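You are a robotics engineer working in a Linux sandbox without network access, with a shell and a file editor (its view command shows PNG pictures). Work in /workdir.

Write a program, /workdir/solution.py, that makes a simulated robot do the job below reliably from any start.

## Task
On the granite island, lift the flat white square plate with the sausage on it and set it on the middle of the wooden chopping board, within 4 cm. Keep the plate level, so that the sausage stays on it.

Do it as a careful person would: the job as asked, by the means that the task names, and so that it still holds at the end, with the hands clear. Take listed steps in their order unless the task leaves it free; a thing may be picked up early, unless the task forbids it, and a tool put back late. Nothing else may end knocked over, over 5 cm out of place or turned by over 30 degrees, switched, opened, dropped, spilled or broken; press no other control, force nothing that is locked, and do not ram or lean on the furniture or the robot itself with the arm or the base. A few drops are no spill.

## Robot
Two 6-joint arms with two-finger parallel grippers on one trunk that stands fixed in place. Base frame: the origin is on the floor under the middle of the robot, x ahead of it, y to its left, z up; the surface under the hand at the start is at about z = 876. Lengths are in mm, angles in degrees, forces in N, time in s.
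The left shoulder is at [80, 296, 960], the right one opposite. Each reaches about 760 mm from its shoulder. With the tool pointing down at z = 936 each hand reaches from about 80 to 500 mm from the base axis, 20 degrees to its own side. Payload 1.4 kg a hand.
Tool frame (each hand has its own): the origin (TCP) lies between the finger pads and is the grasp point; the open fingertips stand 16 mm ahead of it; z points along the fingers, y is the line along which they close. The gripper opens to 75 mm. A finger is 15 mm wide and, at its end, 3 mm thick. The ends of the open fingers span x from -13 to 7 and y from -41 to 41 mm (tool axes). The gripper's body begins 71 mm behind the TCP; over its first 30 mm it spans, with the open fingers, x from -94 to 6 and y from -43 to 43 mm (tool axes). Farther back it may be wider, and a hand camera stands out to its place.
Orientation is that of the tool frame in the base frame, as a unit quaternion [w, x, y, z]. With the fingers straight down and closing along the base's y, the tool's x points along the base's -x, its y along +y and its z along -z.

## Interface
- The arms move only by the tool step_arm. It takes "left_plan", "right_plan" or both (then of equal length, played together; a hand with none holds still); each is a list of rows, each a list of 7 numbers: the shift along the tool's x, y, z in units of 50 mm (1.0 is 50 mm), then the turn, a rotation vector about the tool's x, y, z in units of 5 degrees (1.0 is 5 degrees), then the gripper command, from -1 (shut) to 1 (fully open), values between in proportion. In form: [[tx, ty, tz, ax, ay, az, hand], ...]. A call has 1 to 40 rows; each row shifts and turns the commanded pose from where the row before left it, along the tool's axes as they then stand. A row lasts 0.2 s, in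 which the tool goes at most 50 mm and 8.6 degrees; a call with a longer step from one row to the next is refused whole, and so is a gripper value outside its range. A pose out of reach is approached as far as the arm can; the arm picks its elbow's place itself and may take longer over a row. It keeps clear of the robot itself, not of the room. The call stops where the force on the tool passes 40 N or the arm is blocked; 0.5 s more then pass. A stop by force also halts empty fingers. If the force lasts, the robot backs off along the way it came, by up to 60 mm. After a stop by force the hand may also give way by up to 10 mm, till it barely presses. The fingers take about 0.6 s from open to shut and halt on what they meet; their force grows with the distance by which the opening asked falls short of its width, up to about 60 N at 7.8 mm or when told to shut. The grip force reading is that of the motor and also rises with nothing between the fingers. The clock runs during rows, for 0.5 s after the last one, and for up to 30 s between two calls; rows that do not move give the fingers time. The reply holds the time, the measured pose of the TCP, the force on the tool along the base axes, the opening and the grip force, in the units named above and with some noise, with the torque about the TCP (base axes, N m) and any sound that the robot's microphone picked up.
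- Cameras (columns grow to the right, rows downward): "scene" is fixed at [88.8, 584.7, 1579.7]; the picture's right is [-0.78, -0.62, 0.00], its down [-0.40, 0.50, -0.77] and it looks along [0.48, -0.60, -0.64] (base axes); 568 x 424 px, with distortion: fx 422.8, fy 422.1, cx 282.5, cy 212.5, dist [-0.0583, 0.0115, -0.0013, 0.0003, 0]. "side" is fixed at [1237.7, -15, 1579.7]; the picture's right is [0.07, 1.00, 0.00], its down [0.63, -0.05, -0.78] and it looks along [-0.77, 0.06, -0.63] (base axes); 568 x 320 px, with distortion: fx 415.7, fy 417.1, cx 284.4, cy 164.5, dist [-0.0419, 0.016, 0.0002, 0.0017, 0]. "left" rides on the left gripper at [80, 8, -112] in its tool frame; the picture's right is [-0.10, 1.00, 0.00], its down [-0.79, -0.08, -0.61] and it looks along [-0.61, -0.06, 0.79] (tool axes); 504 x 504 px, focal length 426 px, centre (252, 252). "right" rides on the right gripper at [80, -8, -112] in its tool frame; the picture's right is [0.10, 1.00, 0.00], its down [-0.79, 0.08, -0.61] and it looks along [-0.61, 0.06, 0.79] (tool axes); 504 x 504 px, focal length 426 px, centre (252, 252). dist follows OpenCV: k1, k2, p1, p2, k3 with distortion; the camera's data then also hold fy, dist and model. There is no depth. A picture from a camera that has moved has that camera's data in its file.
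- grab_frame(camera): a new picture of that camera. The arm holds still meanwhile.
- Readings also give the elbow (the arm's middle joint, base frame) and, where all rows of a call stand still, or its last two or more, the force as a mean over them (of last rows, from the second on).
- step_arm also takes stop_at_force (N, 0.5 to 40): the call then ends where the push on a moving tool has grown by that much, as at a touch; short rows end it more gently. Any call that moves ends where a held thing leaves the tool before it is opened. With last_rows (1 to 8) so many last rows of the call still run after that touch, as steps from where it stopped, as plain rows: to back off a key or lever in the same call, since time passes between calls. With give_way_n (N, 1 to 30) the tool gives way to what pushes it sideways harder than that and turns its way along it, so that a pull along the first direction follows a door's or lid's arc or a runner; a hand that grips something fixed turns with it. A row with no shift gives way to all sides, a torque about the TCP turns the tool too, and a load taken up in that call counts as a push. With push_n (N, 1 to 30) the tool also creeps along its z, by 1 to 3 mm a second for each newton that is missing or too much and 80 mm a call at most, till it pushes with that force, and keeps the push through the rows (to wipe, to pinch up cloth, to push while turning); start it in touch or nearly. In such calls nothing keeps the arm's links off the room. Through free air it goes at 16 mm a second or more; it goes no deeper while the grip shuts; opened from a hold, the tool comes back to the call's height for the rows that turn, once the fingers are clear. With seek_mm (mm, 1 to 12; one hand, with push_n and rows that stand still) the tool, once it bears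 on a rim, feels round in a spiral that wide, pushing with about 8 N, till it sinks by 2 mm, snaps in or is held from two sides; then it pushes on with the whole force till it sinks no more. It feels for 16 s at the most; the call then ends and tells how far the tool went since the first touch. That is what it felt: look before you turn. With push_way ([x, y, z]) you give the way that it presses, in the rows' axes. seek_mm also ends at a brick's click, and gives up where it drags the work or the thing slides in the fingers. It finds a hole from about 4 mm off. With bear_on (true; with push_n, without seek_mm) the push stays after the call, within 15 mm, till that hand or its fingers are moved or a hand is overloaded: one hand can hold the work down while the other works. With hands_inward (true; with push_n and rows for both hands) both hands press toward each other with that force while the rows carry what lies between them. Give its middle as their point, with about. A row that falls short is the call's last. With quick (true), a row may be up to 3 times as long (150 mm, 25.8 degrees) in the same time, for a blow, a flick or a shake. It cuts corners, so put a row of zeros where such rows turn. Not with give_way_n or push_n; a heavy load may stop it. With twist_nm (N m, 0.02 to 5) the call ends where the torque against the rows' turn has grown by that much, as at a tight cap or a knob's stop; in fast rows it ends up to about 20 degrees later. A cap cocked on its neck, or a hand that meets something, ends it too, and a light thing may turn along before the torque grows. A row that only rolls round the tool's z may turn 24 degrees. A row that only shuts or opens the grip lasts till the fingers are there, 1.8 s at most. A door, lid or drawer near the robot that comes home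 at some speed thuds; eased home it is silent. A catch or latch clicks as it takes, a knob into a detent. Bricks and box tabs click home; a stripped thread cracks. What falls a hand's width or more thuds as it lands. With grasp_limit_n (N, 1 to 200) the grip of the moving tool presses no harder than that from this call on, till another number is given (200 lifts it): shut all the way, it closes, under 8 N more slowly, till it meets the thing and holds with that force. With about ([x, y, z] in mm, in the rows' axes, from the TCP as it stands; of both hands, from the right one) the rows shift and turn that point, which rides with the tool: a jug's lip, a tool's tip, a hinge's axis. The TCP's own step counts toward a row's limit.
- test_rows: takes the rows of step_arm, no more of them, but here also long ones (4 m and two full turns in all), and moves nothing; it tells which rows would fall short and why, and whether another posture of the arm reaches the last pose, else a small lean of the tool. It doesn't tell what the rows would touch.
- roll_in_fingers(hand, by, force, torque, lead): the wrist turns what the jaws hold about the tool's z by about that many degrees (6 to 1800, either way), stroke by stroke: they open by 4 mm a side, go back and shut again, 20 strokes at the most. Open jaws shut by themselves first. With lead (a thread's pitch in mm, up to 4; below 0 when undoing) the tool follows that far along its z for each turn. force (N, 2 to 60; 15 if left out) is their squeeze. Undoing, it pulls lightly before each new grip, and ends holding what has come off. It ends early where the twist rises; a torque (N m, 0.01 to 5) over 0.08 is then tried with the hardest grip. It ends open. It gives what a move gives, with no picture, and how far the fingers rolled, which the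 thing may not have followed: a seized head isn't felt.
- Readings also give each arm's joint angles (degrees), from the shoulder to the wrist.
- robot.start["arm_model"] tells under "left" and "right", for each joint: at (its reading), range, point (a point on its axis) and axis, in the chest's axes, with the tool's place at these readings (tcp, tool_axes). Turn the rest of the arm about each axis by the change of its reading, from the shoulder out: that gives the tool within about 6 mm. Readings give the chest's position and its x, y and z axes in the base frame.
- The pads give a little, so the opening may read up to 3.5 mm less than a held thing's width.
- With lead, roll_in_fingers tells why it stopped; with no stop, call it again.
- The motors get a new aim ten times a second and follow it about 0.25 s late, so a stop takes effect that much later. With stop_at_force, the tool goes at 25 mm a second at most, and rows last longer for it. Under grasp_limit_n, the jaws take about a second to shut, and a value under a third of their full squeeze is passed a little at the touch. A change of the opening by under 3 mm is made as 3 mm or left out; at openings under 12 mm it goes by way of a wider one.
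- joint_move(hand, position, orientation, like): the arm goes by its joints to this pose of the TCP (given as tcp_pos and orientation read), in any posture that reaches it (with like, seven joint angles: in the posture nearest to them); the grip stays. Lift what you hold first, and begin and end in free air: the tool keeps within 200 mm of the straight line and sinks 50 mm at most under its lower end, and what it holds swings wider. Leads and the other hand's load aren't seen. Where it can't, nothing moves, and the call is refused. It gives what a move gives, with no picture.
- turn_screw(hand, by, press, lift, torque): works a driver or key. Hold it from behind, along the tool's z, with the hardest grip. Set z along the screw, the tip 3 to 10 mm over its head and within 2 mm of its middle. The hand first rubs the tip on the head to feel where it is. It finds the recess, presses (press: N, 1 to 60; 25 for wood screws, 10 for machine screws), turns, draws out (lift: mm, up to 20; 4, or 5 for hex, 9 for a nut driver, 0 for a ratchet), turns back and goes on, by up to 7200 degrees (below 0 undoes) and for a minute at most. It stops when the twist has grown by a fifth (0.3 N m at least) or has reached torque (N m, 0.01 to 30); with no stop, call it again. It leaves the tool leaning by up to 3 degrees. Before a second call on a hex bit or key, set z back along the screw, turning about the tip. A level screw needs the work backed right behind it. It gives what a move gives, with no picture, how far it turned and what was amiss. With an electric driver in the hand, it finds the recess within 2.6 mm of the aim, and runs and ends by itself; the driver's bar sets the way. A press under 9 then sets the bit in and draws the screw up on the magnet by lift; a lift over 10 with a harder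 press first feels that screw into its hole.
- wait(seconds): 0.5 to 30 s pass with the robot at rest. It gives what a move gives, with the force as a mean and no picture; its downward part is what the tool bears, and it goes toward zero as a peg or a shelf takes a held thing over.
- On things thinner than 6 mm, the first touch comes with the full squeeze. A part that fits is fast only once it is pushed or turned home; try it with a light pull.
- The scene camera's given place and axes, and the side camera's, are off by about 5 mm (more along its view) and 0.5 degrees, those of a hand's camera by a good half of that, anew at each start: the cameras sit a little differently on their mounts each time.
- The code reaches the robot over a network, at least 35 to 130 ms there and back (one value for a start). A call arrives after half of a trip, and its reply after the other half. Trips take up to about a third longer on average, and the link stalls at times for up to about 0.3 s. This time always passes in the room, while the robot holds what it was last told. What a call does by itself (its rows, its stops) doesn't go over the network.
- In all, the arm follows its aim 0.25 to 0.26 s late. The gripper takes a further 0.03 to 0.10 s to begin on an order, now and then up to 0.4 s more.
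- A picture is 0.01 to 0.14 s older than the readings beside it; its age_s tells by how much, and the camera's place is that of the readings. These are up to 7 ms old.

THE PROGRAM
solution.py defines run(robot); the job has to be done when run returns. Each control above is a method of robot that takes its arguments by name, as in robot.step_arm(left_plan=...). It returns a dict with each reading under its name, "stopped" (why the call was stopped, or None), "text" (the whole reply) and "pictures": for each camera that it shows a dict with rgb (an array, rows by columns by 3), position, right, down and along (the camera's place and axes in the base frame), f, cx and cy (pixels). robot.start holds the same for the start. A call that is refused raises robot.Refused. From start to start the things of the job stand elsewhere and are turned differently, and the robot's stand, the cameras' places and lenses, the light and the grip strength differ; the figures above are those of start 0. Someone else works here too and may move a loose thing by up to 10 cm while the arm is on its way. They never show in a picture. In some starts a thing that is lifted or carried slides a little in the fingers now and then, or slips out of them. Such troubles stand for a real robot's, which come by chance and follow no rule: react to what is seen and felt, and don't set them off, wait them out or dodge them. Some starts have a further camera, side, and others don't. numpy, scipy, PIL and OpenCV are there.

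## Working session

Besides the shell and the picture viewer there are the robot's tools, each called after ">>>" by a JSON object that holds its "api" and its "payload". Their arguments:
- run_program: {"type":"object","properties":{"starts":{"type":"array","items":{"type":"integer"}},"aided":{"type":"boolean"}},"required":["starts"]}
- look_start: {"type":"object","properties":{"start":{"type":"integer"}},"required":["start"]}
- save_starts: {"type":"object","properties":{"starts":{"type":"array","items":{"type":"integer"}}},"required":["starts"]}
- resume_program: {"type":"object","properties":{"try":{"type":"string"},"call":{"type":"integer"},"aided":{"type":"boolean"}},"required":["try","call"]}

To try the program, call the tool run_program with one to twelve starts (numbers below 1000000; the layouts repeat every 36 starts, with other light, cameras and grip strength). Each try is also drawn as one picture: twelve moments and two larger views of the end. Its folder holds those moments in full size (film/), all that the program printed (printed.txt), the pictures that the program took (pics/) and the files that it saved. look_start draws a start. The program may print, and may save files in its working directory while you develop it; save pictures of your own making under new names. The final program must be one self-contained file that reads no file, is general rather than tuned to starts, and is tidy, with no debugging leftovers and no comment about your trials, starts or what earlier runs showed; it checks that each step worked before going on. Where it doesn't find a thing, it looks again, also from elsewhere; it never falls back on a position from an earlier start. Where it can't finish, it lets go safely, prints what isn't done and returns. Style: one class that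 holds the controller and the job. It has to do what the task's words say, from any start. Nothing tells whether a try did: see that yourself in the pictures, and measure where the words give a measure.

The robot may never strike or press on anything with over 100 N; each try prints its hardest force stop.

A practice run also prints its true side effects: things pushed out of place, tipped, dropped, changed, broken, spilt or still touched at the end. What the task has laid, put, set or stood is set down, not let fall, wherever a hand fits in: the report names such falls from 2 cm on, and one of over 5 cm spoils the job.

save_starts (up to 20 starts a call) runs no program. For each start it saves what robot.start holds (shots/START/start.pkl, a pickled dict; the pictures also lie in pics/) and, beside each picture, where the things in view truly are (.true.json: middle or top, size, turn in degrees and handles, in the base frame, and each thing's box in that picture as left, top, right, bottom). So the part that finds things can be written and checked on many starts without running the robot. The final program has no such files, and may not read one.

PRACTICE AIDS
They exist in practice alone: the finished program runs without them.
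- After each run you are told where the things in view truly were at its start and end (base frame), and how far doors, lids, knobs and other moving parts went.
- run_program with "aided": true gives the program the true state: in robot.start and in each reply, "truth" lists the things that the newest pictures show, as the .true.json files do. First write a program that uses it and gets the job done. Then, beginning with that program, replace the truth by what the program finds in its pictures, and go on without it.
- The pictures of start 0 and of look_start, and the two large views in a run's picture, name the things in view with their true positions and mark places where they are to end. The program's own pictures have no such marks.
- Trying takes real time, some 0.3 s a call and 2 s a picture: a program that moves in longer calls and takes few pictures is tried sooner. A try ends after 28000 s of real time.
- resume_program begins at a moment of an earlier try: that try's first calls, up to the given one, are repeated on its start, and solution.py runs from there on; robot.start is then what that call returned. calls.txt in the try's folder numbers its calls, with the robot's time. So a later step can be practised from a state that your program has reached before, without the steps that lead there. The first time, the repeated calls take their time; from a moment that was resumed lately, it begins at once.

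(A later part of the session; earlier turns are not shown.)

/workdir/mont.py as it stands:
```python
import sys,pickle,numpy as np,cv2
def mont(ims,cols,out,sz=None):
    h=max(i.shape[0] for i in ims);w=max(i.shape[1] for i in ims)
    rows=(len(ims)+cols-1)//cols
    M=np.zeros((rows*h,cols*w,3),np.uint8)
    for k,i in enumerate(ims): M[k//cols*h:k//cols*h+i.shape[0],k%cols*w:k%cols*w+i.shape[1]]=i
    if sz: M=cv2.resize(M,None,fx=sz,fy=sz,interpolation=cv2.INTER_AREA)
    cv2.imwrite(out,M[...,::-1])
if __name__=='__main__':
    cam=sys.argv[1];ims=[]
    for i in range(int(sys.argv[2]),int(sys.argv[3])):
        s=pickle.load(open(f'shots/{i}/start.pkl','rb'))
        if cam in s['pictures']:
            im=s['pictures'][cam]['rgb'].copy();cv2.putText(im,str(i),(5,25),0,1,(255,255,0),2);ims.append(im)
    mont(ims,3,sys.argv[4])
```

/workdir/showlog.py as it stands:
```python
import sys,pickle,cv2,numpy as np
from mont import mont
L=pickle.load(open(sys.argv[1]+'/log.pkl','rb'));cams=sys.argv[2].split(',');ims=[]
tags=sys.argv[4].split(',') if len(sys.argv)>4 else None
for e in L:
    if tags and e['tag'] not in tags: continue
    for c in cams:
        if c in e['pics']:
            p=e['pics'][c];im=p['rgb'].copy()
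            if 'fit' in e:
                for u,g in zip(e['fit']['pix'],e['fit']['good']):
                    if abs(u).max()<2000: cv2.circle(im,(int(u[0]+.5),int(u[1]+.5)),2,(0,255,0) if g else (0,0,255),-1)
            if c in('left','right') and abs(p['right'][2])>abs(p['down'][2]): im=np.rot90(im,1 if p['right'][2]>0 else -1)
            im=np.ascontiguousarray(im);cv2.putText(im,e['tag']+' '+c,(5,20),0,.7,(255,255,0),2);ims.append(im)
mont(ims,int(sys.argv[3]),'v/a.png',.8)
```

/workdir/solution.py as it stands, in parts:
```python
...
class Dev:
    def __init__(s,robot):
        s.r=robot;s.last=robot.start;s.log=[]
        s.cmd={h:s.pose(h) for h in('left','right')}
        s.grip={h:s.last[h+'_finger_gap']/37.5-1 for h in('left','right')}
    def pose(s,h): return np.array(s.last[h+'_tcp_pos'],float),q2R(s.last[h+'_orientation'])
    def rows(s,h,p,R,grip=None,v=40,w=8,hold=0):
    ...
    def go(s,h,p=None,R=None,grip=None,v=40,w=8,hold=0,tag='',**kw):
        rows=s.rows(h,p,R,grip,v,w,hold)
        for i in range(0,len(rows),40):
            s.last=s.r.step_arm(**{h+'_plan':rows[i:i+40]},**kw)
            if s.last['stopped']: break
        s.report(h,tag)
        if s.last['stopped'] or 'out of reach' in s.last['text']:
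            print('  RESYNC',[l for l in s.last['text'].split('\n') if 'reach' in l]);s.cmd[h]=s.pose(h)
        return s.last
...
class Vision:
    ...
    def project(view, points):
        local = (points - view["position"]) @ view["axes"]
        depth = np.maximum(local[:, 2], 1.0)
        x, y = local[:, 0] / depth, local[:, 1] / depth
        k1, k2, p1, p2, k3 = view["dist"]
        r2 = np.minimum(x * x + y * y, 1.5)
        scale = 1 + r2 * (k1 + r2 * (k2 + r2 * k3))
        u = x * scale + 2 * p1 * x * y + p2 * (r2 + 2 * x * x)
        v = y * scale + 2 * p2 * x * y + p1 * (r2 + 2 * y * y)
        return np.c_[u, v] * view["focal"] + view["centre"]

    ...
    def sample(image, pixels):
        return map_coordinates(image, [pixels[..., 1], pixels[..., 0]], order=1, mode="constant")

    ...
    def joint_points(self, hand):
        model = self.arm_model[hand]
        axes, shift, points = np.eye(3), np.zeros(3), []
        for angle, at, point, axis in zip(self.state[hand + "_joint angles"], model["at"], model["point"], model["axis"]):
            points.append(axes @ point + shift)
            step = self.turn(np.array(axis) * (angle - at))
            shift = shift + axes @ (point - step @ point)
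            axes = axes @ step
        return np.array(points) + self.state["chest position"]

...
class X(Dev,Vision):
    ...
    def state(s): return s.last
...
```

```bash
cd /workdir; head -22 runs/005_start2/printed.txt | cut -c1-230;  python3 showlog.py runs/005_start2 left,right 4 hi,pre,pre2,in,shut,lift1,lift3
```

```text
up left t 1.4 cmd [ 299.2  243.7 1020. ] err [-1.2  0.9 -4. ] rot [-0.   0.5 -0. ] F [-5.0, 0.8, -3.9] M [-0.03, -0.05, 0.03] gap 75.0 0.1 None []
up right t 2.8 cmd [ 300.2 -244.  1020. ] err [-0.4 -0.4 -3.5] rot [-0.1  0.3  0. ] F [-0.9, -0.1, -3.6] M [0.05, 0.0, -0.01] gap 75.0 0.1 None []
obs right t 6.9 cmd [ 330. -380. 1080.] err [-0.1  1.4  0.8] rot [-0.  -0.1  0.2] F [-1.2, 0.6, 3.3] M [0.05, 0.06, 0.03] gap 75.0 0.0 None []
obs right t 8.3 cmd [ 358. -267. 1010.] err [-0.9  0.   2.5] rot [ 0.1 -0.3 -0.1] F [-1.3, -1.5, -0.6] M [0.11, 0.01, 0.04] gap 75.0 0.0 None []
hi left t 11.3 cmd [ 363.   18. 1060.] err [-1.1  1.6  3.1] rot [-0.8  0.1  0.4] F [-1.4, 6.1, -2.2] M [-0.1, -0.04, 0.08] gap 75.0 0.0 None []
 SEE hi [525.9 -46.6 948. ] [-1.4 -1.6 -0.2] sup 0.81 agree 0.94 doubt [0.7 0.3 0.5 0.2 0.2 0.3] tool [-93.    1.2 189.4] [  0.5 -11.9 -10.3] TRUE ([528.0, -37.0, 925.0], 90.0, 0, [914.0, 936.0])
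  E [1.4 1.6 0. ]
pre left t 12.8 cmd [389.  -43.3 969.3] err [1.8 0.4 6.1] rot [-1.1  0.1  0.1] F [1.1, -3.3, 1.7] M [0.02, 0.06, 0.0] gap 32.1 0.0 None []
 SEE pre [520.4 -44.9 940.9] [-0.4  0.   0.3] sup 0.40 agree 1.00 doubt [6.1 9.5 3.3 0.7 0.8 1.7] tool [ -1.3  30.5 130.6] [ 0.6 -0.1  0.4] TRUE ([528.0, -37.0, 925.0], 90.0, 0, [914.0, 936.0])
  E [1.8 1.6 0. ]
pre2 left t 14.0 cmd [386.7 -45.4 946.2] err [ 1.3 -0.4  5.8] rot [-0.4  0.1 -0.3] F [-0.1, -0.3, 1.9] M [0.12, 0.04, -0.01] gap 32.1 0.1 None []
 SEE pre2 [520.  -44.5 941.2] [-0.1  0.1  0. ] sup 0.48 agree 1.00 doubt [6.1 9.  2.5 0.5 0.6 1.3] tool [  1.3  52.6 121.5] [0.3 0.  0. ] TRUE ([528.0, -37.0, 925.0], 90.0, 0, [914.0, 936.0])
  E [1.9 1.4 0. ]
in left t 15.9 cmd [421.3 -44.6 946.7] err [-3.2  1.8  3.4] rot [-0.  -0.2 -0. ] F [-3.4, 4.8, 0.2] M [0.01, 0.01, 0.04] gap 32.1 0.0 None []
 SEE in [521.6 -43.5 941.5] [ 0.2 -0.1  0.8] sup 0.37 agree 1.00 doubt [2.6 5.1 1.4 0.4 0.4 0.9] tool [-0.7 40.6 95.5] [0.2 0.2 0.8] TRUE ([528.0, -37.0, 925.0], 90.0, 0, [914.0, 936.0])
shut left t 18.4 cmd [416.8 -44.9 937.8] err [-0.  -0.3  7.1] rot [-0.4 -0.6  0.1] F [0.3, -0.3, 2.3] M [0.12, -0.21, -0.08] gap 2.7 53.0 None []
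 SEE shut [517.8 -41.  945.6] [0.5 1.6 0.9] sup 0.29 agree 0.87 doubt [ 9.  12.3  3.8  0.8  0.9  4.1] tool [ 4.1 47.3 89.3] [0.8 2.2 0.8] TRUE ([531.0, -37.0, 927.0], 90.0, 1, [913.0, 940.0])
lift left t 19.9 cmd [416.8 -44.9 952.8] err [ 0.3 -0.7 -5.8] rot [-0.1 -0.3  0. ] F [2.0, -0.5, -3.0] M [-0.04, -0.25, -0.06] gap 2.7 53.4 None []
 SEE lift0 [515.5 -38.5 948.1] [0.6 2.3 0.8] sup 0.29 agree 0.85 doubt [ 9.1 12.1  3.8  0.8  0.9  4.5] tool [ 7.  46.8 86.5] [0.7 2.5 0.7] TRUE ([532.0, -37.0, 927.0], 91.0, 2, [912.0, 942.0])
lift left t 21.4 cmd [416.8 -44.9 967.8] err [ -1.1   0.3 -15.3] rot [ 0.6  0.9 -0.4] F [0.8, -1.2, -4.7] M [-0.09, -0.12, 0.01] gap 2.7 53.4 None []
 SEE lift1 [514.5 -37.5 951.9] [1.4 3.7 1. ] sup 0.29 agree 0.84 doubt [10.3 16.2  4.8  1.   1.1  4.5] tool [ 7.6 47.1 86.7] [0.9 2.8 1.3] TRUE ([530.0, -37.0, 929.0], 90.0, 3, [910.0, 948.0])
lift left t 22.9 cmd [416.8 -44.9 982.8] err [ -2.7   1.6 -24. ] rot [ 1.8  2.4 -0.9] F [0.1, -0.3, -5.7] M [-0.06, 0.02, 0.05] gap 2.7 53.4 None []
```

View /workdir/v/a.png

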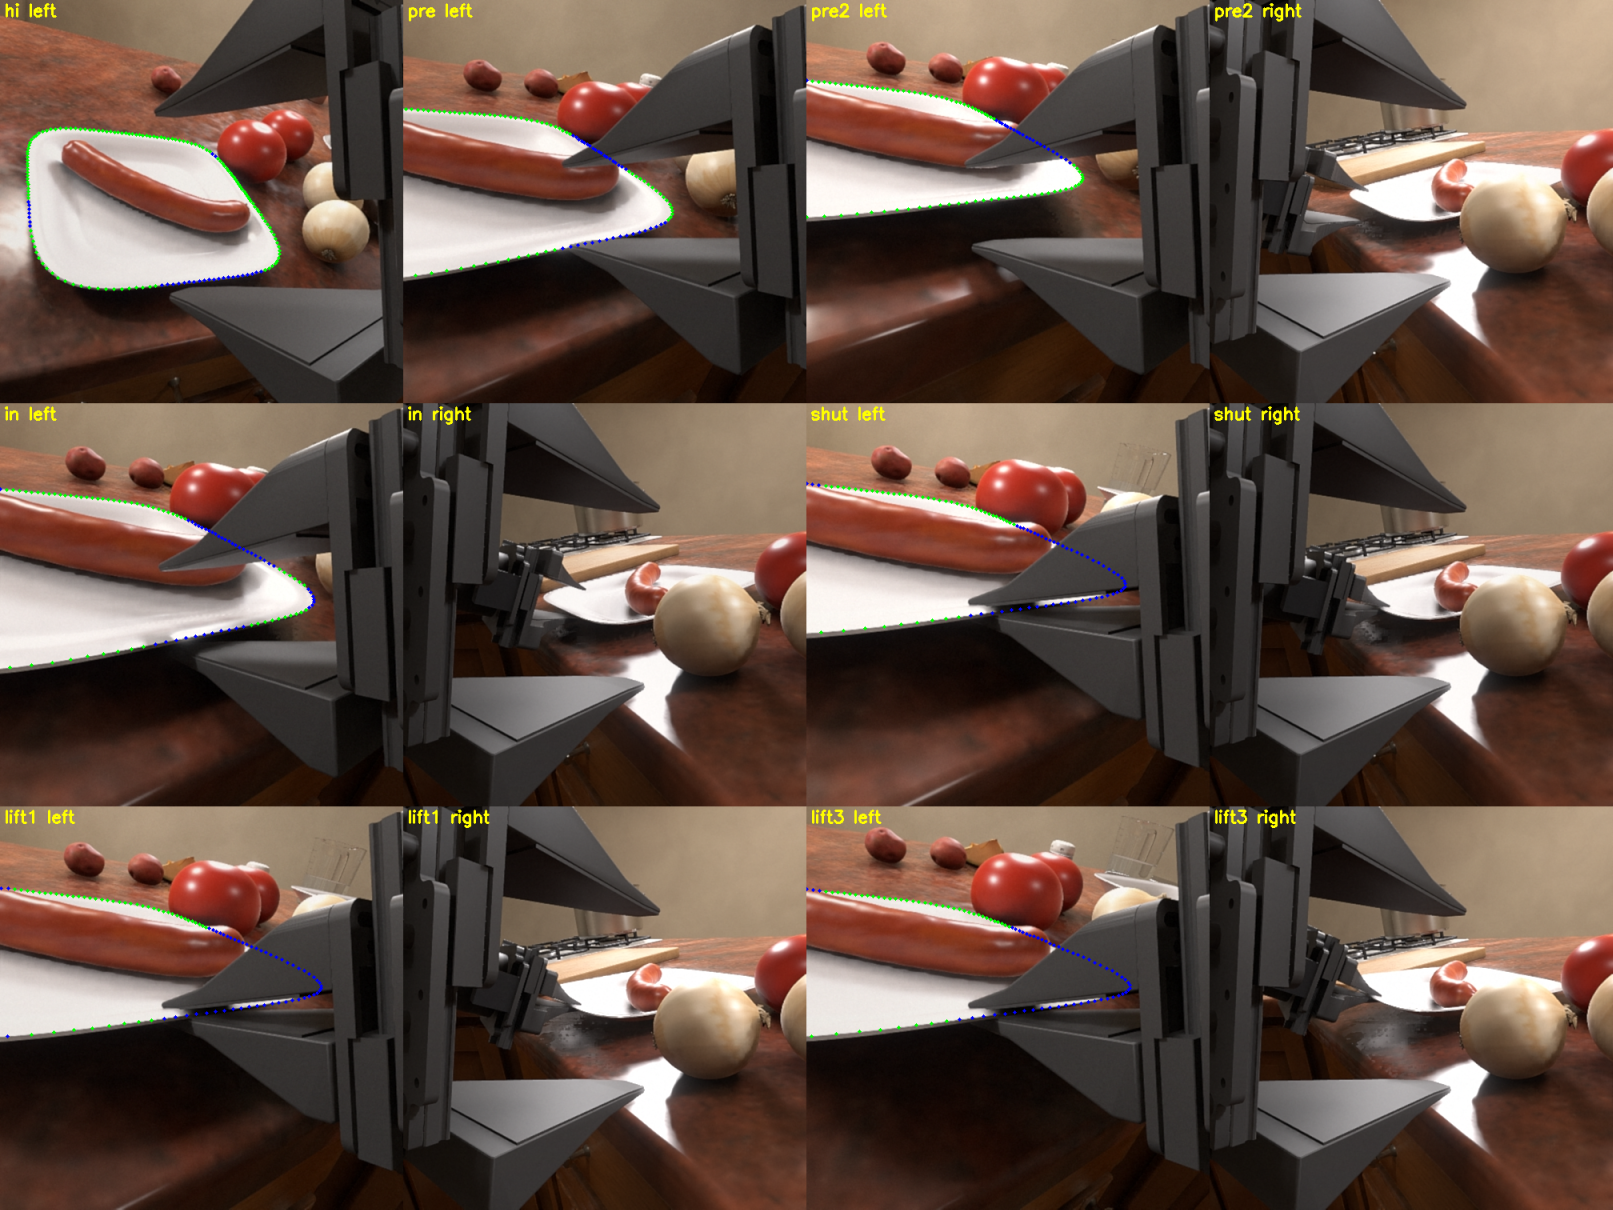

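```bash
cd /workdir; cat > main.py <<'E'
"""Carry the square plate with the sausage to the middle of the chopping board.

The left hand pinches the plate's rim from the side, one finger above and one below.
Poses are pairs (position in mm, 3 x 3 axes as columns) in the base frame. The plate's
frame lies in the middle of its rim plane, the board's in the middle of its top.
"""
import cv2
import numpy as np
from scipy.ndimage import map_coordinates
from scipy.spatial.transform import Rotation

UP = np.array([0.0, 0.0, 1.0])

COUNTER_Z = 914.0
PLATE_HALF = 113.5
PLATE_POWER = 4.6           # the rim is a superellipse
PLATE_HEIGHT = 22.0
BOARD_HALF = np.array([180.0, 125.0])
BOARD_HEIGHT = 22.0
BOARD_Z = COUNTER_Z + BOARD_HEIGHT

FULL_GAP = 75.0
ENTRY_GAP = 32.0
GRIP_PITCH = 27.0           # the fingers point down along the slope of the rim
GRIP_DEPTH = 26.0           # how far the lower fingertip goes in under the rim
CLEARANCE = 17.0            # of the carried plate over the board
SAFE_Z = 1020.0

RESTING = (50, 50, 6, 0.5, 0.5, 15)     # doubt about a pose: x, y, z in mm, turns in degrees
LOOSE = (30, 30, 20, 5, 5, 10)
NEAR = (8, 8, 6, 1.5, 1.5, 3)
PINCHED = (4, 3, 3, 4, 4, 4)


class PlateJob:
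    def __init__(self, robot):
        self.robot = robot
        self.state = robot.start
        self.arm_model = robot.start["arm_model"]
        self.fixed_cameras = [name for name in ("scene", "side") if name in robot.start["pictures"]]
        self.command = {hand: self.pose(hand) for hand in ("left", "right")}
        self.opening = {hand: FULL_GAP for hand in ("left", "right")}
        self.skew = np.eye(3)       # turns the left hand's read axes into its true ones
        self.held = None            # the plate's pose in the left hand's frame
        self.board = None

    # Geometry

    @staticmethod
    def turn(degrees):
        return Rotation.from_rotvec(np.radians(degrees)).as_matrix()

    @staticmethod
    def turn_of(matrix):
        return np.degrees(Rotation.from_matrix(matrix).as_rotvec())

    @staticmethod
    def yaw_of(direction):
        return np.degrees(np.arctan2(direction[1], direction[0]))

    @staticmethod
    def limited(vector, length):
        return vector * min(1.0, length / max(np.linalg.norm(vector), 1e-9))

    @staticmethod
    def ramp(values, low, high):
        return np.clip((values - low) / (high - low), 0.0, 1.0)

    def sideways(self, yaw, pitch):
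        """Tool axes with one finger above the other and the camera on the left."""
        return self.turn(yaw * UP) @ self.turn([0, pitch, 0]) @ np.array([[0.0, 0, 1], [1, 0, 0], [0, 1, 0]])

    def levelling(self, axes):
        """The smallest turn that makes a thing with these axes level."""
        return self.turn(np.degrees(np.cross(axes[:, 2], UP)))

    @staticmethod
    def outline(thing, count=160):
        """Points round the top edge of the plate or the board, in its own frame, and their outward normals."""
        if thing == "plate":
            angle = np.linspace(0, 2 * np.pi, count, endpoint=False)
            ray = np.c_[np.cos(angle), np.sin(angle)]
            points = PLATE_HALF * ray / np.linalg.norm(ray, PLATE_POWER, axis=1, keepdims=True)
            normals = np.sign(ray) * abs(ray) ** (PLATE_POWER - 1)
            normals /= np.linalg.norm(normals, axis=1, keepdims=True)
        else:
            normals = np.repeat([[1.0, 0], [0, 1], [-1, 0], [0, -1]], count // 4, axis=0)
            along = np.tile(np.linspace(-0.92, 0.92, count // 4), 4)[:, None]
            points = (normals + along * normals[:, ::-1] * [-1, 1]) * BOARD_HALF
        return np.c_[points, np.zeros(count)], np.c_[normals, np.zeros(count)]

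    # Arms

    def pose(self, hand):
        w, x, y, z = self.state[hand + "_orientation"]
        return np.array(self.state[hand + "_tcp_pos"], float), Rotation.from_quat([x, y, z, w]).as_matrix()

    def hand_pose(self):
        position, axes = self.pose("left")
        return position, self.skew @ axes

    def joint_points(self, hand):
        model = self.arm_model[hand]
        axes, shift, points = np.eye(3), np.zeros(3), []
        for angle, at, point, axis in zip(self.state[hand + "_joint angles"], model["at"], model["point"], model["axis"]):
            points.append(axes @ point + shift)
            step = self.turn(np.array(axis) * (angle - at))
            shift = shift + axes @ (point - step @ point)
            axes = axes @ step
        return np.array(points) + self.state["chest position"]

    def rows(self, start, end, gaps, step_mm, step_deg, at_least=1):
        """Rows for a straight move between two poses, the opening going from gaps[0] to gaps[1]."""
        shift, spin = end[0] - start[0], self.turn_of(start[1].T @ end[1])
        count = int(np.ceil(max(at_least, np.linalg.norm(shift) / step_mm, np.linalg.norm(spin) / step_deg)))
        rows = []
        for k in range(count):
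            axes = start[1] @ self.turn(spin * k / count)
            gap = gaps[0] + (gaps[1] - gaps[0]) * (k + 1) / count
            rows.append([*(shift @ axes / count / 50), *(spin / count / 5), np.clip(2 * gap / FULL_GAP - 1, -1, 1)])
        return np.array(rows).tolist()

    def move(self, hand, position, axes, gap=None, step_mm=35.0, step_deg=7.0, at_least=1, rest=0):
        """Send the commanded pose straight to the given one. Tells whether it got there."""
        gap = self.opening[hand] if gap is None else gap
        before, start, end = self.pose(hand), self.command[hand], (np.array(position, float), axes)
        rows = self.rows(start, end, (self.opening[hand], gap), step_mm, step_deg, at_least)
        rows += [[0.0] * 6 + rows[-1][6:]] * rest
        self.command[hand], self.opening[hand] = end, gap
        for first in range(0, len(rows), 40):
            self.state = self.robot.step_arm(**{hand + "_plan": rows[first:first + 40]})
            if self.state["stopped"] or "out of reach" in self.state["text"]:
                now = self.pose(hand)
                loaded = hand == "left" and self.held is not None and self.pinching()
                self.command[hand] = (now[0] + start[0] - before[0], start[1] @ before[1].T @ now[1]) if loaded else now
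                return False
        return True

    def steer(self, position, axes, gap=None, step_mm=35.0, step_deg=7.0, tries=1, within=2.0):
        """Move the left hand by what it lacks to the given true pose, which makes up for sag and friction."""
        for attempt in range(tries):
            now, now_axes = self.hand_pose()
            turn = self.skew.T @ axes @ now_axes.T @ self.skew
            if attempt and np.linalg.norm(position - now) < within and np.linalg.norm(self.turn_of(turn)) < 1.0:
                break
            aim, aim_axes = self.command["left"]
            lead = self.limited(aim - now, 12.0 if self.held is None else 90.0)
            if not self.move("left", position + lead, turn @ aim_axes, gap, step_mm, step_deg):
                return False
        return True

    def pinching(self):
        return 0.8 < self.state["left_finger_gap"] < 10.0

    # Pictures

    @staticmethod
    def project(view, points):
        local = (points - view["position"]) @ view["axes"]
        depth = np.maximum(local[:, 2], 1.0)
        x, y = local[:, 0] / depth, local[:, 1] / depth
        k1, k2, p1, p2, k3 = view["dist"]
        r2 = np.minimum(x * x + y * y, 1.5)
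        scale = 1 + r2 * (k1 + r2 * (k2 + r2 * k3))
        u = x * scale + 2 * p1 * x * y + p2 * (r2 + 2 * x * x)
        v = y * scale + 2 * p2 * x * y + p1 * (r2 + 2 * y * y)
        return np.c_[u, v] * view["focal"] + view["centre"]

    @staticmethod
    def sample(image, pixels):
        return map_coordinates(image, [pixels[..., 1], pixels[..., 0]], order=1, mode="constant")

    def look(self, camera):
        return self.make_view(camera, self.robot.grab_frame(camera=camera)["pictures"][camera])

    def make_view(self, camera, picture):
        """A picture's camera data, its maps of china, wood and sausage colour, and where the robot hides nothing."""
        rgb = cv2.GaussianBlur(picture["rgb"].astype(np.float32), (0, 0), 0.8) + 4
        red, green, blue = np.log(rgb).transpose(2, 0, 1)
        level = rgb / np.percentile(rgb[..., 1], 98.5)
        white = self.ramp(abs(red - blue), 0.32, 0.2) * self.ramp(level.min(2), 0.45, 0.65)
        wood = (self.ramp(red - blue, 0.15, 0.3) * self.ramp(2 * green - red - blue, -0.14, -0.03)
                * self.ramp(level[..., 1], 0.3, 0.45))
        view = {"camera": camera,
                "position": np.array(picture["position"], float),
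                "axes": np.c_[picture["right"], picture["down"], picture["along"]],
                "focal": np.array([picture["f"], picture.get("fy", picture["f"])]),
                "centre": np.array([picture["cx"], picture["cy"]]) - 0.5,
                "dist": picture.get("dist", np.zeros(5)),
                "colour": {"plate": white, "board": wood},
                "contrast": {"plate": level[..., 2], "board": 0.5 * wood},
                "meat": self.ramp(red - green, 0.3, 0.5) * self.ramp(level[..., 0], 0.3, 0.45),
                "clear": np.ones(red.shape, np.float32)}
        for hand in ("left", "right"):
            self.hide_arm(view, hand)
        if camera == "left":
            tcp = self.pose("left")[0]
            view["position"], view["axes"] = tcp + self.skew @ (view["position"] - tcp), self.skew @ view["axes"]
        return view

    def hide(self, view, points, margin):
        """Mark the hull of these points as hidden."""
        if ((points - view["position"]) @ view["axes"][:, 2]).min() > 5:
            hull = cv2.convexHull(self.project(view, points).clip(-5000, 5000).astype(np.int32))
            cv2.fillConvexPoly(view["clear"], hull, 0)
            cv2.polylines(view["clear"], [hull], True, 0, 2 * margin)

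    def hide_arm(self, view, hand):
        tcp, axes = self.pose(hand)
        own = view["camera"] == hand
        finger = np.array([(-4, 0, 16), (4, 0, 16), (-4, 3, 16), (4, 3, 16), (-22, 0, 0), (5, 0, -5),
                           (-75, 0, -50), (-8, 0, -60), (-70, 33, -48), (-8, 33, -48), (-8, 33, -60)], float)
        finger[:, 1] += self.state[hand + "_finger_gap"] / 2
        body = np.array([(x, y, z) for x in (-94, 6) for y in (-55, 55) for z in (-62, -90)], float)
        for part in (finger, finger * [1, -1, 1], body):
            self.hide(view, tcp + part @ axes.T, 10 if own else 4)
        if own:
            return
        joints = self.joint_points(hand)
        motor, lens = tcp + axes @ [-44, 0, -100], tcp + axes @ [90, 0, -120]
        for start, end, radius in ((joints[0], joints[3], 45), (joints[3], joints[4], 45), (joints[4], joints[5], 45),
                                   (joints[6], motor, 42), (motor, lens, 22)):
            points = np.linspace(start, end, 12)
            for pixel, depth in zip(self.project(view, points), (points - view["position"]) @ view["axes"][:, 2]):
                if depth > 60 and abs(pixel).max() < 5000:
                    cv2.circle(view["clear"], (int(pixel[0]), int(pixel[1])), int(radius * view["focal"][0] / depth), 0, -1)

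    def candidates(self, view, thing, height):
        """Likely level poses of the thing, from sliding its shape over the picture as seen from above."""
        cell = 6.0
        xs, ys = np.arange(150, 1200, cell), np.arange(-600, 850, cell)
        grid = np.stack([*np.meshgrid(xs, ys), np.full((len(ys), len(xs)), height)], -1)
        pixels = self.project(view, grid.reshape(-1, 3)).reshape(len(ys), len(xs), 2)
        seen = self.sample(view["clear"], pixels) * ((grid - view["position"]) @ view["axes"][:, 2] > 30)
        match = (2 * self.sample(view["colour"][thing], pixels) - 1) * seen
        edge = self.outline(thing)[0]
        size = int(np.linalg.norm(edge, axis=1).max() / cell) + 9
        yaws = np.arange(-40, 50, 10) if thing == "plate" else np.arange(-90, 90, 6)
        scores = []
        for yaw in yaws:
            inside = np.zeros((2 * size + 1, 2 * size + 1), np.float32)
            cv2.fillConvexPoly(inside, np.rint((edge @ self.turn(yaw * UP).T)[:, :2] / cell + size).astype(np.int32), 1)
            ring = cv2.dilate(inside, np.ones((9, 9))) - inside
            kernel = inside / inside.sum() - 0.5 * ring / ring.sum()
            scores.append(cv2.filter2D(match, -1, kernel, borderType=cv2.BORDER_CONSTANT))
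        score, best_yaw = np.max(scores, 0), yaws[np.argmax(scores, 0)]
        if thing == "plate":
            score += 2 * np.minimum(cv2.blur(self.sample(view["meat"], pixels) * seen, (17, 17)), 0.25) - 0.3
        found = []
        while len(found) < 4 and score.max() > 0.1:
            best = np.unravel_index(score.argmax(), score.shape)
            found.append((grid[best], self.turn(best_yaw[best] * UP)))
            score[np.linalg.norm(grid - grid[best], axis=2) < 90] = -1
        return found

    def find_edges(self, view, thing, pixels, outward, radius):
        """Along each outward line, the step to the thing's clearest edge and how far it can be trusted."""
        steps = np.arange(-radius, radius + 0.1, 0.5)
        out = outward[:, None]
        line = pixels[:, None] + steps[:, None] * out
        contrast, colour = view["contrast"][thing], view["colour"][thing]
        drop = self.sample(contrast, line - 1.5 * out) - self.sample(contrast, line + 1.5 * out)
        drop *= self.sample(colour, line - 3 * out) * (self.sample(view["clear"], line + 2 * out) > 0.99)
        drop *= 1 - 0.7 * self.sample(colour, line + 4 * out)
        pick = (drop * (1 - 0.5 * (steps / radius) ** 2)).argmax(1)
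        return steps[pick], self.ramp(drop[np.arange(len(pick)), pick], 0.04, 0.15)

    def fit(self, view, thing, guess, doubt, reach, pivot=None):
        """Pull the thing's outline onto the picture's edges, searching up to reach pixels from the guess."""
        centre, axes = guess
        pivot = centre if pivot is None else pivot
        points, normals = self.outline(thing)
        inner = np.concatenate([points * scale for scale in np.linspace(0.1, 0.9, 9)])
        if thing == "board":
            facing = (((view["position"] - centre) @ axes - points) * normals).sum(1) > 0
            points = points - np.outer(facing, UP) * (BOARD_HEIGHT - 2)
        prior = np.array(doubt, float) ** -2

        def posed(change):
            turn = axes @ self.turn(change[3:]) @ axes.T
            return pivot + turn @ (centre - pivot) + axes @ change[:3], turn @ axes

        def drawn(change, local):
            position, turned = posed(change)
            return self.project(view, position + local @ turned.T)

        change = np.zeros(6)
        for radius in np.maximum(reach * 0.7 ** np.arange(12), 4.0):
            pixels = drawn(change, points)
            outward = (drawn(change, points + np.cross(UP, normals)) - pixels)[:, ::-1] * [-1, 1]
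            outward *= np.sign(((drawn(change, points + normals) - pixels) * outward).sum(1, keepdims=True))
            outward /= np.maximum(np.linalg.norm(outward, axis=1, keepdims=True), 1e-9)
            steps, trust = self.find_edges(view, thing, pixels, outward, radius)
            edges = pixels + steps[:, None] * outward
            for _ in range(3):
                pixels = drawn(change, points)
                miss = ((edges - pixels) * outward).sum(1)
                slope = np.stack([((drawn(change + 0.05 * d, points) - pixels) * outward).sum(1) / 0.05 for d in np.eye(6)], 1)
                weight = trust / (1 + (4 * miss / radius) ** 2) ** 2 / max(radius / 4, 2.0) ** 2
                change += np.linalg.solve(slope.T @ (slope * weight[:, None]) + np.diag(prior),
                                          slope.T @ (weight * miss) - prior * change)
        visible = self.sample(view["clear"], pixels) > 0.99
        good = visible & (trust > 0.3) & (abs(miss) < 2.5)
        face = drawn(change, inner)
        shown = self.sample(view["clear"], face)
        fill, meat = ((self.sample(image, face) * shown).sum() / max(shown.sum(), 1.0)
                      for image in (view["colour"][thing], view["meat"]))
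        agree = good.sum() / max(visible.sum(), 1)
        looks_right = (fill > 0.25 and meat > 0.1) if thing == "plate" else fill > 0.8
        return {"pose": posed(change), "support": good.mean(), "agree": agree, "fill": fill, "meat": meat, "pix": pixels, "good": good,
                "valid": looks_right and agree > 0.55 and good.mean() > 0.15}

    def find(self, view, thing, height):
        """Search a whole picture for the thing. Gives its pose or None."""
        fixed = view["camera"] in self.fixed_cameras
        doubt, reach = (RESTING, 12) if fixed and self.held is None or fixed and thing == "board" else (LOOSE, 12 if fixed else 30)
        fits = [self.fit(view, thing, guess, doubt, reach) for guess in self.candidates(view, thing, height)]
        fits = [fit for fit in fits if fit["valid"] and fit["support"] > 0.4]
        if not fits:
            return None
        centre, axes = max(fits, key=lambda fit: fit["support"])["pose"]
        if fixed:
            ray = centre - view["position"]
            centre = centre + ray * (height - centre[2]) / ray[2]
        return centre, axes

    def find_both(self, camera, height):
        view = self.look(camera)
        plate = self.find(view, "plate", height)
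        if plate is not None:
            rim = self.outline("plate")[0]
            self.hide(view, plate[0] + np.r_[rim, 0.75 * rim - PLATE_HEIGHT * UP] @ plate[1].T, 4)
        return plate, self.find(view, "board", BOARD_Z)

    def survey(self, height):
        for camera in self.fixed_cameras:
            plate, board = self.find_both(camera, height)
            if plate is not None and board is not None:
                return plate, board
        return None

    # The job

    def clear_hands(self):
        for hand, spot in (("right", [250, -400, SAFE_Z]), ("left", [300, 220, SAFE_Z])):
            position, axes = self.command[hand]
            self.move(hand, [*position[:2], max(position[2], SAFE_Z)], axes)
            self.move(hand, spot, axes)

    def entry_pose(self, plate, depth, height):
        """The hand's pose with the lower fingertip depth inside the rim and height over the plate's foot."""
        centre, axes = plate
        tool = axes @ self.sideways(0, GRIP_PITCH)
        return centre + axes @ [depth - PLATE_HALF, 0, height - PLATE_HEIGHT] - tool @ [0, -ENTRY_GAP / 2 - 3, 16], tool

    def facing(self, plate, yaw):
        """The same plate, with its x axis the one of the four that is nearest to the yaw."""
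        quarters = np.round((yaw - self.yaw_of(plate[1][:, 0])) / 90)
        return plate[0], plate[1] @ self.turn(90 * quarters * UP)

    def relevel(self, plate):
        """The resting plate is level, so its seeming tilt is the error in the hand's read axes."""
        tcp, turn = self.pose("left")[0], self.levelling(plate[1])
        self.skew = turn @ self.skew
        return tcp + turn @ (plate[0] - tcp), turn @ plate[1]

    def pick(self, plate):
        plate = self.facing(plate, -15)
        yaw = self.yaw_of(plate[1][:, 0])
        self.move("left", plate[0] + self.turn(yaw * UP) @ [-165, 55, 125], self.skew.T @ self.sideways(yaw + 10, 38), FULL_GAP)
        plate = self.find(self.look("left"), "plate", plate[0][2])
        if plate is None:
            return False
        plate = self.relevel(self.facing(plate, yaw))
        for depth, height, step_mm, tries in ((-22, 28, 30, 1), (-12, 5, 12, 3), (GRIP_DEPTH, 1.5, 8, 2)):
            self.steer(*self.entry_pose(plate, depth, height), ENTRY_GAP, step_mm, tries=tries)
            fit = self.fit(self.look("left"), "plate", plate, NEAR, 25)
            if not fit["valid"]:
                return False
            plate = self.relevel(fit["pose"])
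        self.rest_z = plate[0][2]
        aim, axes = self.command["left"]
        self.move("left", aim - 9 * axes[:, 1] + 3 * axes[:, 2], axes, 0.0, at_least=5, rest=3)
        if not self.pinching():
            return False
        tcp, axes = self.hand_pose()
        self.held = self.first_hold = (plate[0] - tcp) @ axes, axes.T @ plate[1]
        return self.check_hold()

    def held_plate(self, held=None):
        tcp, axes = self.hand_pose()
        centre, turned = held or self.held
        return tcp + axes @ centre, axes @ turned

    def check_hold(self):
        tcp, axes = self.hand_pose()
        fit = self.fit(self.look("left"), "plate", self.held_plate(self.first_hold), PINCHED, 40, tcp)
        if fit["valid"]:
            self.held = (fit["pose"][0] - tcp) @ axes, axes.T @ fit["pose"][1]
        return fit["valid"] and self.pinching()

    def hand_for(self, centre, yaw):
        """The hand's pose that holds the plate level there."""
        axes = self.turn(yaw * UP) @ self.held[1].T
        return centre - axes @ self.held[0], axes

    def lift(self, height):
        centre, axes = self.held_plate()
        goal, yaw = np.array([*centre[:2], height]), self.yaw_of(axes[:, 0])
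        for _ in range(10):
            centre, axes = self.held_plate()
            if abs(centre[2] - height) < 4 and axes[2, 2] > np.cos(np.radians(2)):
                return True
            self.steer(*self.hand_for(np.array([*goal[:2], min(height, centre[2] + 22)]), yaw), step_mm=6, step_deg=1)
            if not self.check_hold():
                return False
        return False

    def carry(self, height, floor):
        goal = None
        for _ in range(20):
            centre, axes = self.held_plate()
            seen = self.survey(floor + PLATE_HEIGHT + centre[2] - self.rest_z)
            if seen:
                goal = centre + (seen[1][0] - seen[0][0]) * [1, 1, 0]
            if goal is None:
                return False
            way = (goal - centre) * [1, 1, 0]
            if np.linalg.norm(way) < 6:
                return True
            step = self.limited(way, 80)
            yaw = self.yaw_of(axes[:, 0])
            yaw += (np.clip(self.yaw_of(goal - [0, 200, 0]), -20, 20) - yaw) * np.linalg.norm(step) / np.linalg.norm(way)
            self.steer(*self.hand_for(np.array([*(centre + step)[:2], height]), yaw), step_mm=14, step_deg=2)
            if not self.check_hold():
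                return False
        return False

    def set_down(self, height):
        centre, axes = self.held_plate()
        position, axes = self.hand_for(np.array([*centre[:2], height]), self.yaw_of(axes[:, 0]))
        self.move("left", position - 3 * UP, self.skew.T @ axes, step_mm=5, step_deg=1)
        for _ in range(5):
            aim, aim_axes = self.command["left"]
            press = self.pose("left")[0][2] - aim[2]
            if press > 3:
                break
            self.move("left", aim - (7 - press) * UP, aim_axes, step_mm=4)

    def let_go(self):
        self.held = None
        position, axes = self.pose("left")
        self.move("left", position + 7 * axes[:, 1], self.command["left"][1], ENTRY_GAP, at_least=5, rest=2)

    def withdraw(self):
        aim, axes = self.command["left"]
        back = -axes[:, 2] * [1, 1, 0]
        back /= np.linalg.norm(back)
        self.move("left", aim + 50 * back + 4 * UP, axes, step_mm=10)
        self.move("left", aim + 70 * back + 90 * UP, axes, step_mm=25)

    def work(self):
        self.clear_hands()
        for _ in range(4):
            seen = self.survey(COUNTER_Z + PLATE_HEIGHT)
            if seen is None:
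                return
            plate, self.board = seen
            if self.pick(plate):
                height = self.rest_z + BOARD_HEIGHT + CLEARANCE
                if self.lift(height) and self.carry(height, COUNTER_Z):
                    self.set_down(height - CLEARANCE)
                    self.let_go()
                    self.withdraw()
                    seen = self.survey(BOARD_Z + PLATE_HEIGHT)
                    print("off by", seen and seen[0][0] - seen[1][0])
                return
            self.let_go()
            self.withdraw()


def run(robot):
    PlateJob(robot).work()
E
cat > tail.py <<'E'


import pickle
np.set_printoptions(precision=1, suppress=True, linewidth=220)
class Dev(PlateJob):
    log = []
    def tr(s, r):
        for t in r.get('truth', []) or []:
            if t['name'] == 'square plate':
                return 'TRUE', t['centre'], 'yaw', t['yaw'], 'tilt', t['tilt']
        return ()
    def move(s, hand, *a, **k):
        ok = super().move(hand, *a, **k)
        p, R = s.pose(hand); c, C = s.command[hand]; st = s.state
        import inspect
        who = [f.function for f in inspect.stack()[1:4] if f.function not in ('steer', 'move')][0]
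        print(f"{who} {hand[0]} t{st['time']}", p, 'lag', p - c, s.turn_of(R @ C.T), 'Fz', st[hand + '_ft_force'][2], 'gap', st[hand + '_finger_gap'], st[hand + '_grasp_force'], '' if ok else 'FAIL ' + str(st['stopped']),
              [l for l in st['text'].split('\n') if any(w in l for w in ('sound', 'reach', 'heard', 'thud', 'slip'))] or '')
        return ok
    def look(s, camera):
        r = s.robot.grab_frame(camera=camera)
        s.raw = r
        s.log.append(dict(tag=str(len(s.log)), pics={camera: r['pictures'][camera]}, state={k: v for k, v in s.state.items() if k != 'pictures'}, skew=s.skew, held=s.held, truth=r.get('truth'), fits=[]))
        return s.make_view(camera, r['pictures'][camera])
    def fit(s, view, thing, guess, doubt, reach, pivot=None):
        f = super().fit(view, thing, guess, doubt, reach, pivot)
        s.log[-1]['fits'].append(dict(f, thing=thing, guess=guess, doubt=doubt, reach=reach, pivot=pivot))
        if f['valid'] or doubt in (NEAR, PINCHED):
            x = ''
            if view['camera'] == 'left':
                p, R = s.hand_pose(); x = f"tool {(f['pose'][0]-p)@R} {s.turn_of(s.sideways(0,GRIP_PITCH)@R.T@f['pose'][1])} skew {s.turn_of(s.skew)}"
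            print(f"   #{len(s.log)-1} {view['camera']} {thing}", f['pose'][0], s.turn_of(f['pose'][1]), f"s{f['support']:.2f} a{f['agree']:.2f}", '' if f['valid'] else 'INVALID', x, *(s.tr(s.raw) if thing == 'plate' else ()))
        return f
def run(robot):
    d = Dev(robot)
    try: d.work()
    finally: pickle.dump(dict(log=d.log, arm_model=d.arm_model), open('log.pkl', 'wb'))
E
cat > showlog.py <<'E'
import sys,pickle,cv2,numpy as np
from mont import mont
L=pickle.load(open(sys.argv[1]+'/log.pkl','rb'))['log'];ims=[]
for k in map(int,sys.argv[3].split(',')):
    e=L[k]
    for c,p in e['pics'].items():
        im=p['rgb'].copy()
        for th in('plate','board'):
            fs=[f for f in e['fits'] if f['thing']==th]
            if fs:
                f=max(fs,key=lambda f:f['support']+f['valid'])
                for u,g in zip(f['pix'],f['good']):
                    if abs(u).max()<2000: cv2.circle(im,(int(u[0]+.5),int(u[1]+.5)),1,(0,255,0) if g else (0,0,255),-1)
        if c in('left','right') and abs(p['right'][2])>abs(p['down'][2]): im=np.rot90(im,1 if p['right'][2]>0 else -1)
        im=np.ascontiguousarray(im);cv2.putText(im,e['tag']+' '+c,(5,20),0,.7,(255,255,0),2);ims.append(im)
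mont(ims,int(sys.argv[2]),'v/a.png',.8)
E
cat main.py tail.py > solution.py; python3 -c "import solution"
```

```text
(no output)
```

>>> {"api": "run_program", "payload": {"starts": [2], "aided": true}}

```text
start 2: the program ran to its end; ended at 52 s after 48 calls; force stops 0; side effects: none; picture: runs/006_start2/film.png
truly, at the start (base frame, mm): square plate middle [528.0, -37.0, 925.0], turned 90.0 degrees; board top [608.0, 313.0, 936.0], turned 9.0 degrees; onion middle [453.0, -224.0, 947.0], turned 109.0 degrees; onion middle [517.0, -280.0, 952.0], turned 89.0 degrees; spice dish middle [217.0, 510.0, 930.0], turned 90.0 degrees; square bowl middle [525.0, -431.0, 945.0], turned 84.0 degrees; bay leaf middle [242.0, 537.0, 935.0], turned 48.0 degrees; smoked sausage middle [526.0, -38.0, 934.0]; tomato middle [607.0, -198.0, 948.0]; bay leaf middle [206.0, 545.0, 936.0], turned 108.0 degrees; wooden board middle [608.0, 313.0, 925.0], turned 9.0 degrees; tomato middle [675.0, -310.0, 947.0]; utensil crock middle [340.0, 620.0, 994.0], turned 90.0 degrees; vegetable cupboard drawer middle [595.0, -17.0, 758.0], slid to 0.0 (shut 0.0, open 370.0); ladle middle [540.0, -655.0, 958.0], turned -178.0 degrees
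truly, at the end (base frame, mm): square plate middle [528.0, -37.0, 925.0], turned 90.0 degrees; board top [608.0, 313.0, 936.0], turned 9.0 degrees; smoked sausage middle [526.0, -38.0, 934.0]; onion middle [453.0, -224.0, 947.0], turned 109.0 degrees; square bowl middle [525.0, -431.0, 945.0], turned 84.0 degrees; onion middle [517.0, -280.0, 952.0], turned 89.0 degrees; tomato middle [607.0, -198.0, 948.0]; ladle middle [540.0, -655.0, 958.0], turned -178.0 degrees; vegetable cupboard drawer middle [595.0, -17.0, 758.0], slid to 0.0 (shut 0.0, open 370.0); olive oil bottle middle [270.0, -800.0, 1058.0], turned 100.0 degrees; tomato middle [675.0, -310.0, 947.0]; lid middle [270.0, -800.0, 1195.0], turned 100.0 degrees
truly, parts that move: vegetable cupboard drawer slides from 0 (shut) to 370 (open) mm: 0 at the start, 0 to 0 on the way, 0 at the end
5  -4.  188.8] [ -1.  -11.9 -17.1] skew [1.8 1.5 0. ] TRUE [528.0, -37.0, 925.0] yaw 90.0 tilt 0
pick l t32.7 [383.8 -42.1 979.8] lag [1.7 0.9 5.6] [-0.8  0.3 -0.1] Fz 3.0 gap 32.1 0.1  
   #10 left plate [520.5 -44.2 940.5] [-0.3  0.1  0.2] s0.42 a1.00  tool [ -1.3  27.8 139.5] [ 0.8 -0.2  0.2] skew [1.5 1.6 0. ] TRUE [528.0, -37.0, 925.0] yaw 90.0 tilt 0
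pick l t34.3 [387.  -45.  946.5] lag [-0.8  0.3  4. ] [-0.9  0.1 -0.2] Fz 1.1 gap 31.8 0.1  
pick l t35.1 [388.3 -44.9 946.7] lag [-1.9 -0.1  2.7] [-0.9 -0.  -0.3] Fz -0.4 gap 32.1 0.0  
   #11 left plate [521.9 -43.  941.2] [ 0.1 -0.   0.4] s0.46 a1.00 INVALID tool [  1.5  55.4 121.7] [0.  0.1 0.2] skew [1.8 1.5 0. ] TRUE [528.0, -37.0, 925.0] yaw 90.0 tilt 0
let_go l t37.3 [389.6 -44.9 950.2] lag [-1.7 -0.2 -2.8] [-0.4  0.2 -0.2] Fz 0.7 gap 32.1 0.1  
withdraw l t39.1 [342.3 -46.8 952.5] lag [ 1.  -2.1 -4.5] [ 0.   0.5 -0.4] Fz -0.9 gap 32.1 0.1  
withdraw l t40.5 [ 321.7  -44.2 1033.4] lag [ 0.4  0.5 -9.6] [ 0.7  0.7 -0.3] Fz -4.7 gap 32.1 0.0  
   #12 scene plate [530.5 -37.8 933.6] [0.  0.1 0.9] s1.00 a1.00   TRUE [528.0, -37.0, 925.0] yaw 90.0 tilt 0
   #12 scene plate [530.5 -37.8 933.7] [0.  0.1 0.9] s1.00 a1.00   TRUE [528.0, -37.0, 925.0] yaw 90.0 tilt 0
   #12 scene board [602.7 318.4 931.6] [-0.3  0.2  9.6] s1.00 a1.00  
pick l t42.1 [ 367.    15.9 1057.2] lag [ 0.1  1.4 -3.8] [ 0.6 -0.  -0.4] Fz -0.9 gap 74.7 0.0  
   #13 left plate [523.6 -41.4 942. ] [ 0.4 -0.1  0.1] s0.82 a0.96  tool [-85.8  -2.  183.6] [  0.8 -11.  -10.3] skew [1.8 1.5 0. ] TRUE [528.0, -37.0, 925.0] yaw 90.0 tilt 0
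pick l t43.8 [382.9 -43.3 980.5] lag [0.8 0.5 4.4] [-1.2  0.1 -0.1] Fz 1.5 gap 32.1 0.0  
   #14 left plate [519.9 -43.8 940.7] [-0.3  0.1  0.1] s0.42 a0.99  tool [ -0.1  27.3 140.1] [ 1.5 -0.1 -0.3] skew [1.5 1.6 0. ] TRUE [528.0, -37.0, 925.0] yaw 90.0 tilt 0
pick l t45.4 [386.9 -46.7 948.1] lag [-1.3 -2.4  4.3] [-0.9  0.1 -0.3] Fz 1.3 gap 32.1 0.0  
pick l t46.2 [388.2 -45.  946.9] lag [-2.  -3.6  3. ] [-0.7  0.1 -0.2] Fz 1.8 gap 32.1 0.1  
   #15 left plate [521.8 -42.1 941.6] [-0.  -0.   0.3] s0.46 a1.00 INVALID tool [  2.5  55.9 121.5] [-0.2  0.   0.1] skew [1.8 1.4 0. ] TRUE [528.0, -37.0, 925.0] yaw 90.0 tilt 0
let_go l t48.3 [389.4 -44.8 949.5] lag [-1.8  0.  -3.7] [-0.1  0.2 -0.1] Fz -1.8 gap 32.1 0.1  
withdraw l t50.1 [342.8 -46.1 952.7] lag [ 1.6 -1.4 -4.5] [ 0.1  0.5 -0.1] Fz -1.3 gap 32.1 0.1  
withdraw l t51.7 [ 322.2  -43.7 1034.3] lag [ 1.   1.  -8.9] [ 0.9  0.8 -0.1] Fz -3.3 gap 32.1 0.0
```

```bash
cd /workdir; python3 - <<'E'
s=open('main.py').read()
s=s.replace("""        looks_right = (fill > 0.25 and meat > 0.1) if thing == "plate" else fill > 0.8
""","")
s=s.replace('"valid": looks_right and agree','"valid": agree')
s=s.replace("""if fit["valid"] and fit["support"] > 0.4]""","""if fit["valid"] and fit["support"] > 0.4
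                and (fit["fill"] > 0.35 and fit["meat"] > 0.1 if thing == "plate" else fit["fill"] > 0.8)]""")
open('main.py','w').write(s)
E
cat main.py tail.py > solution.py; python3 -c "import solution"
```

```text
(no output)
```

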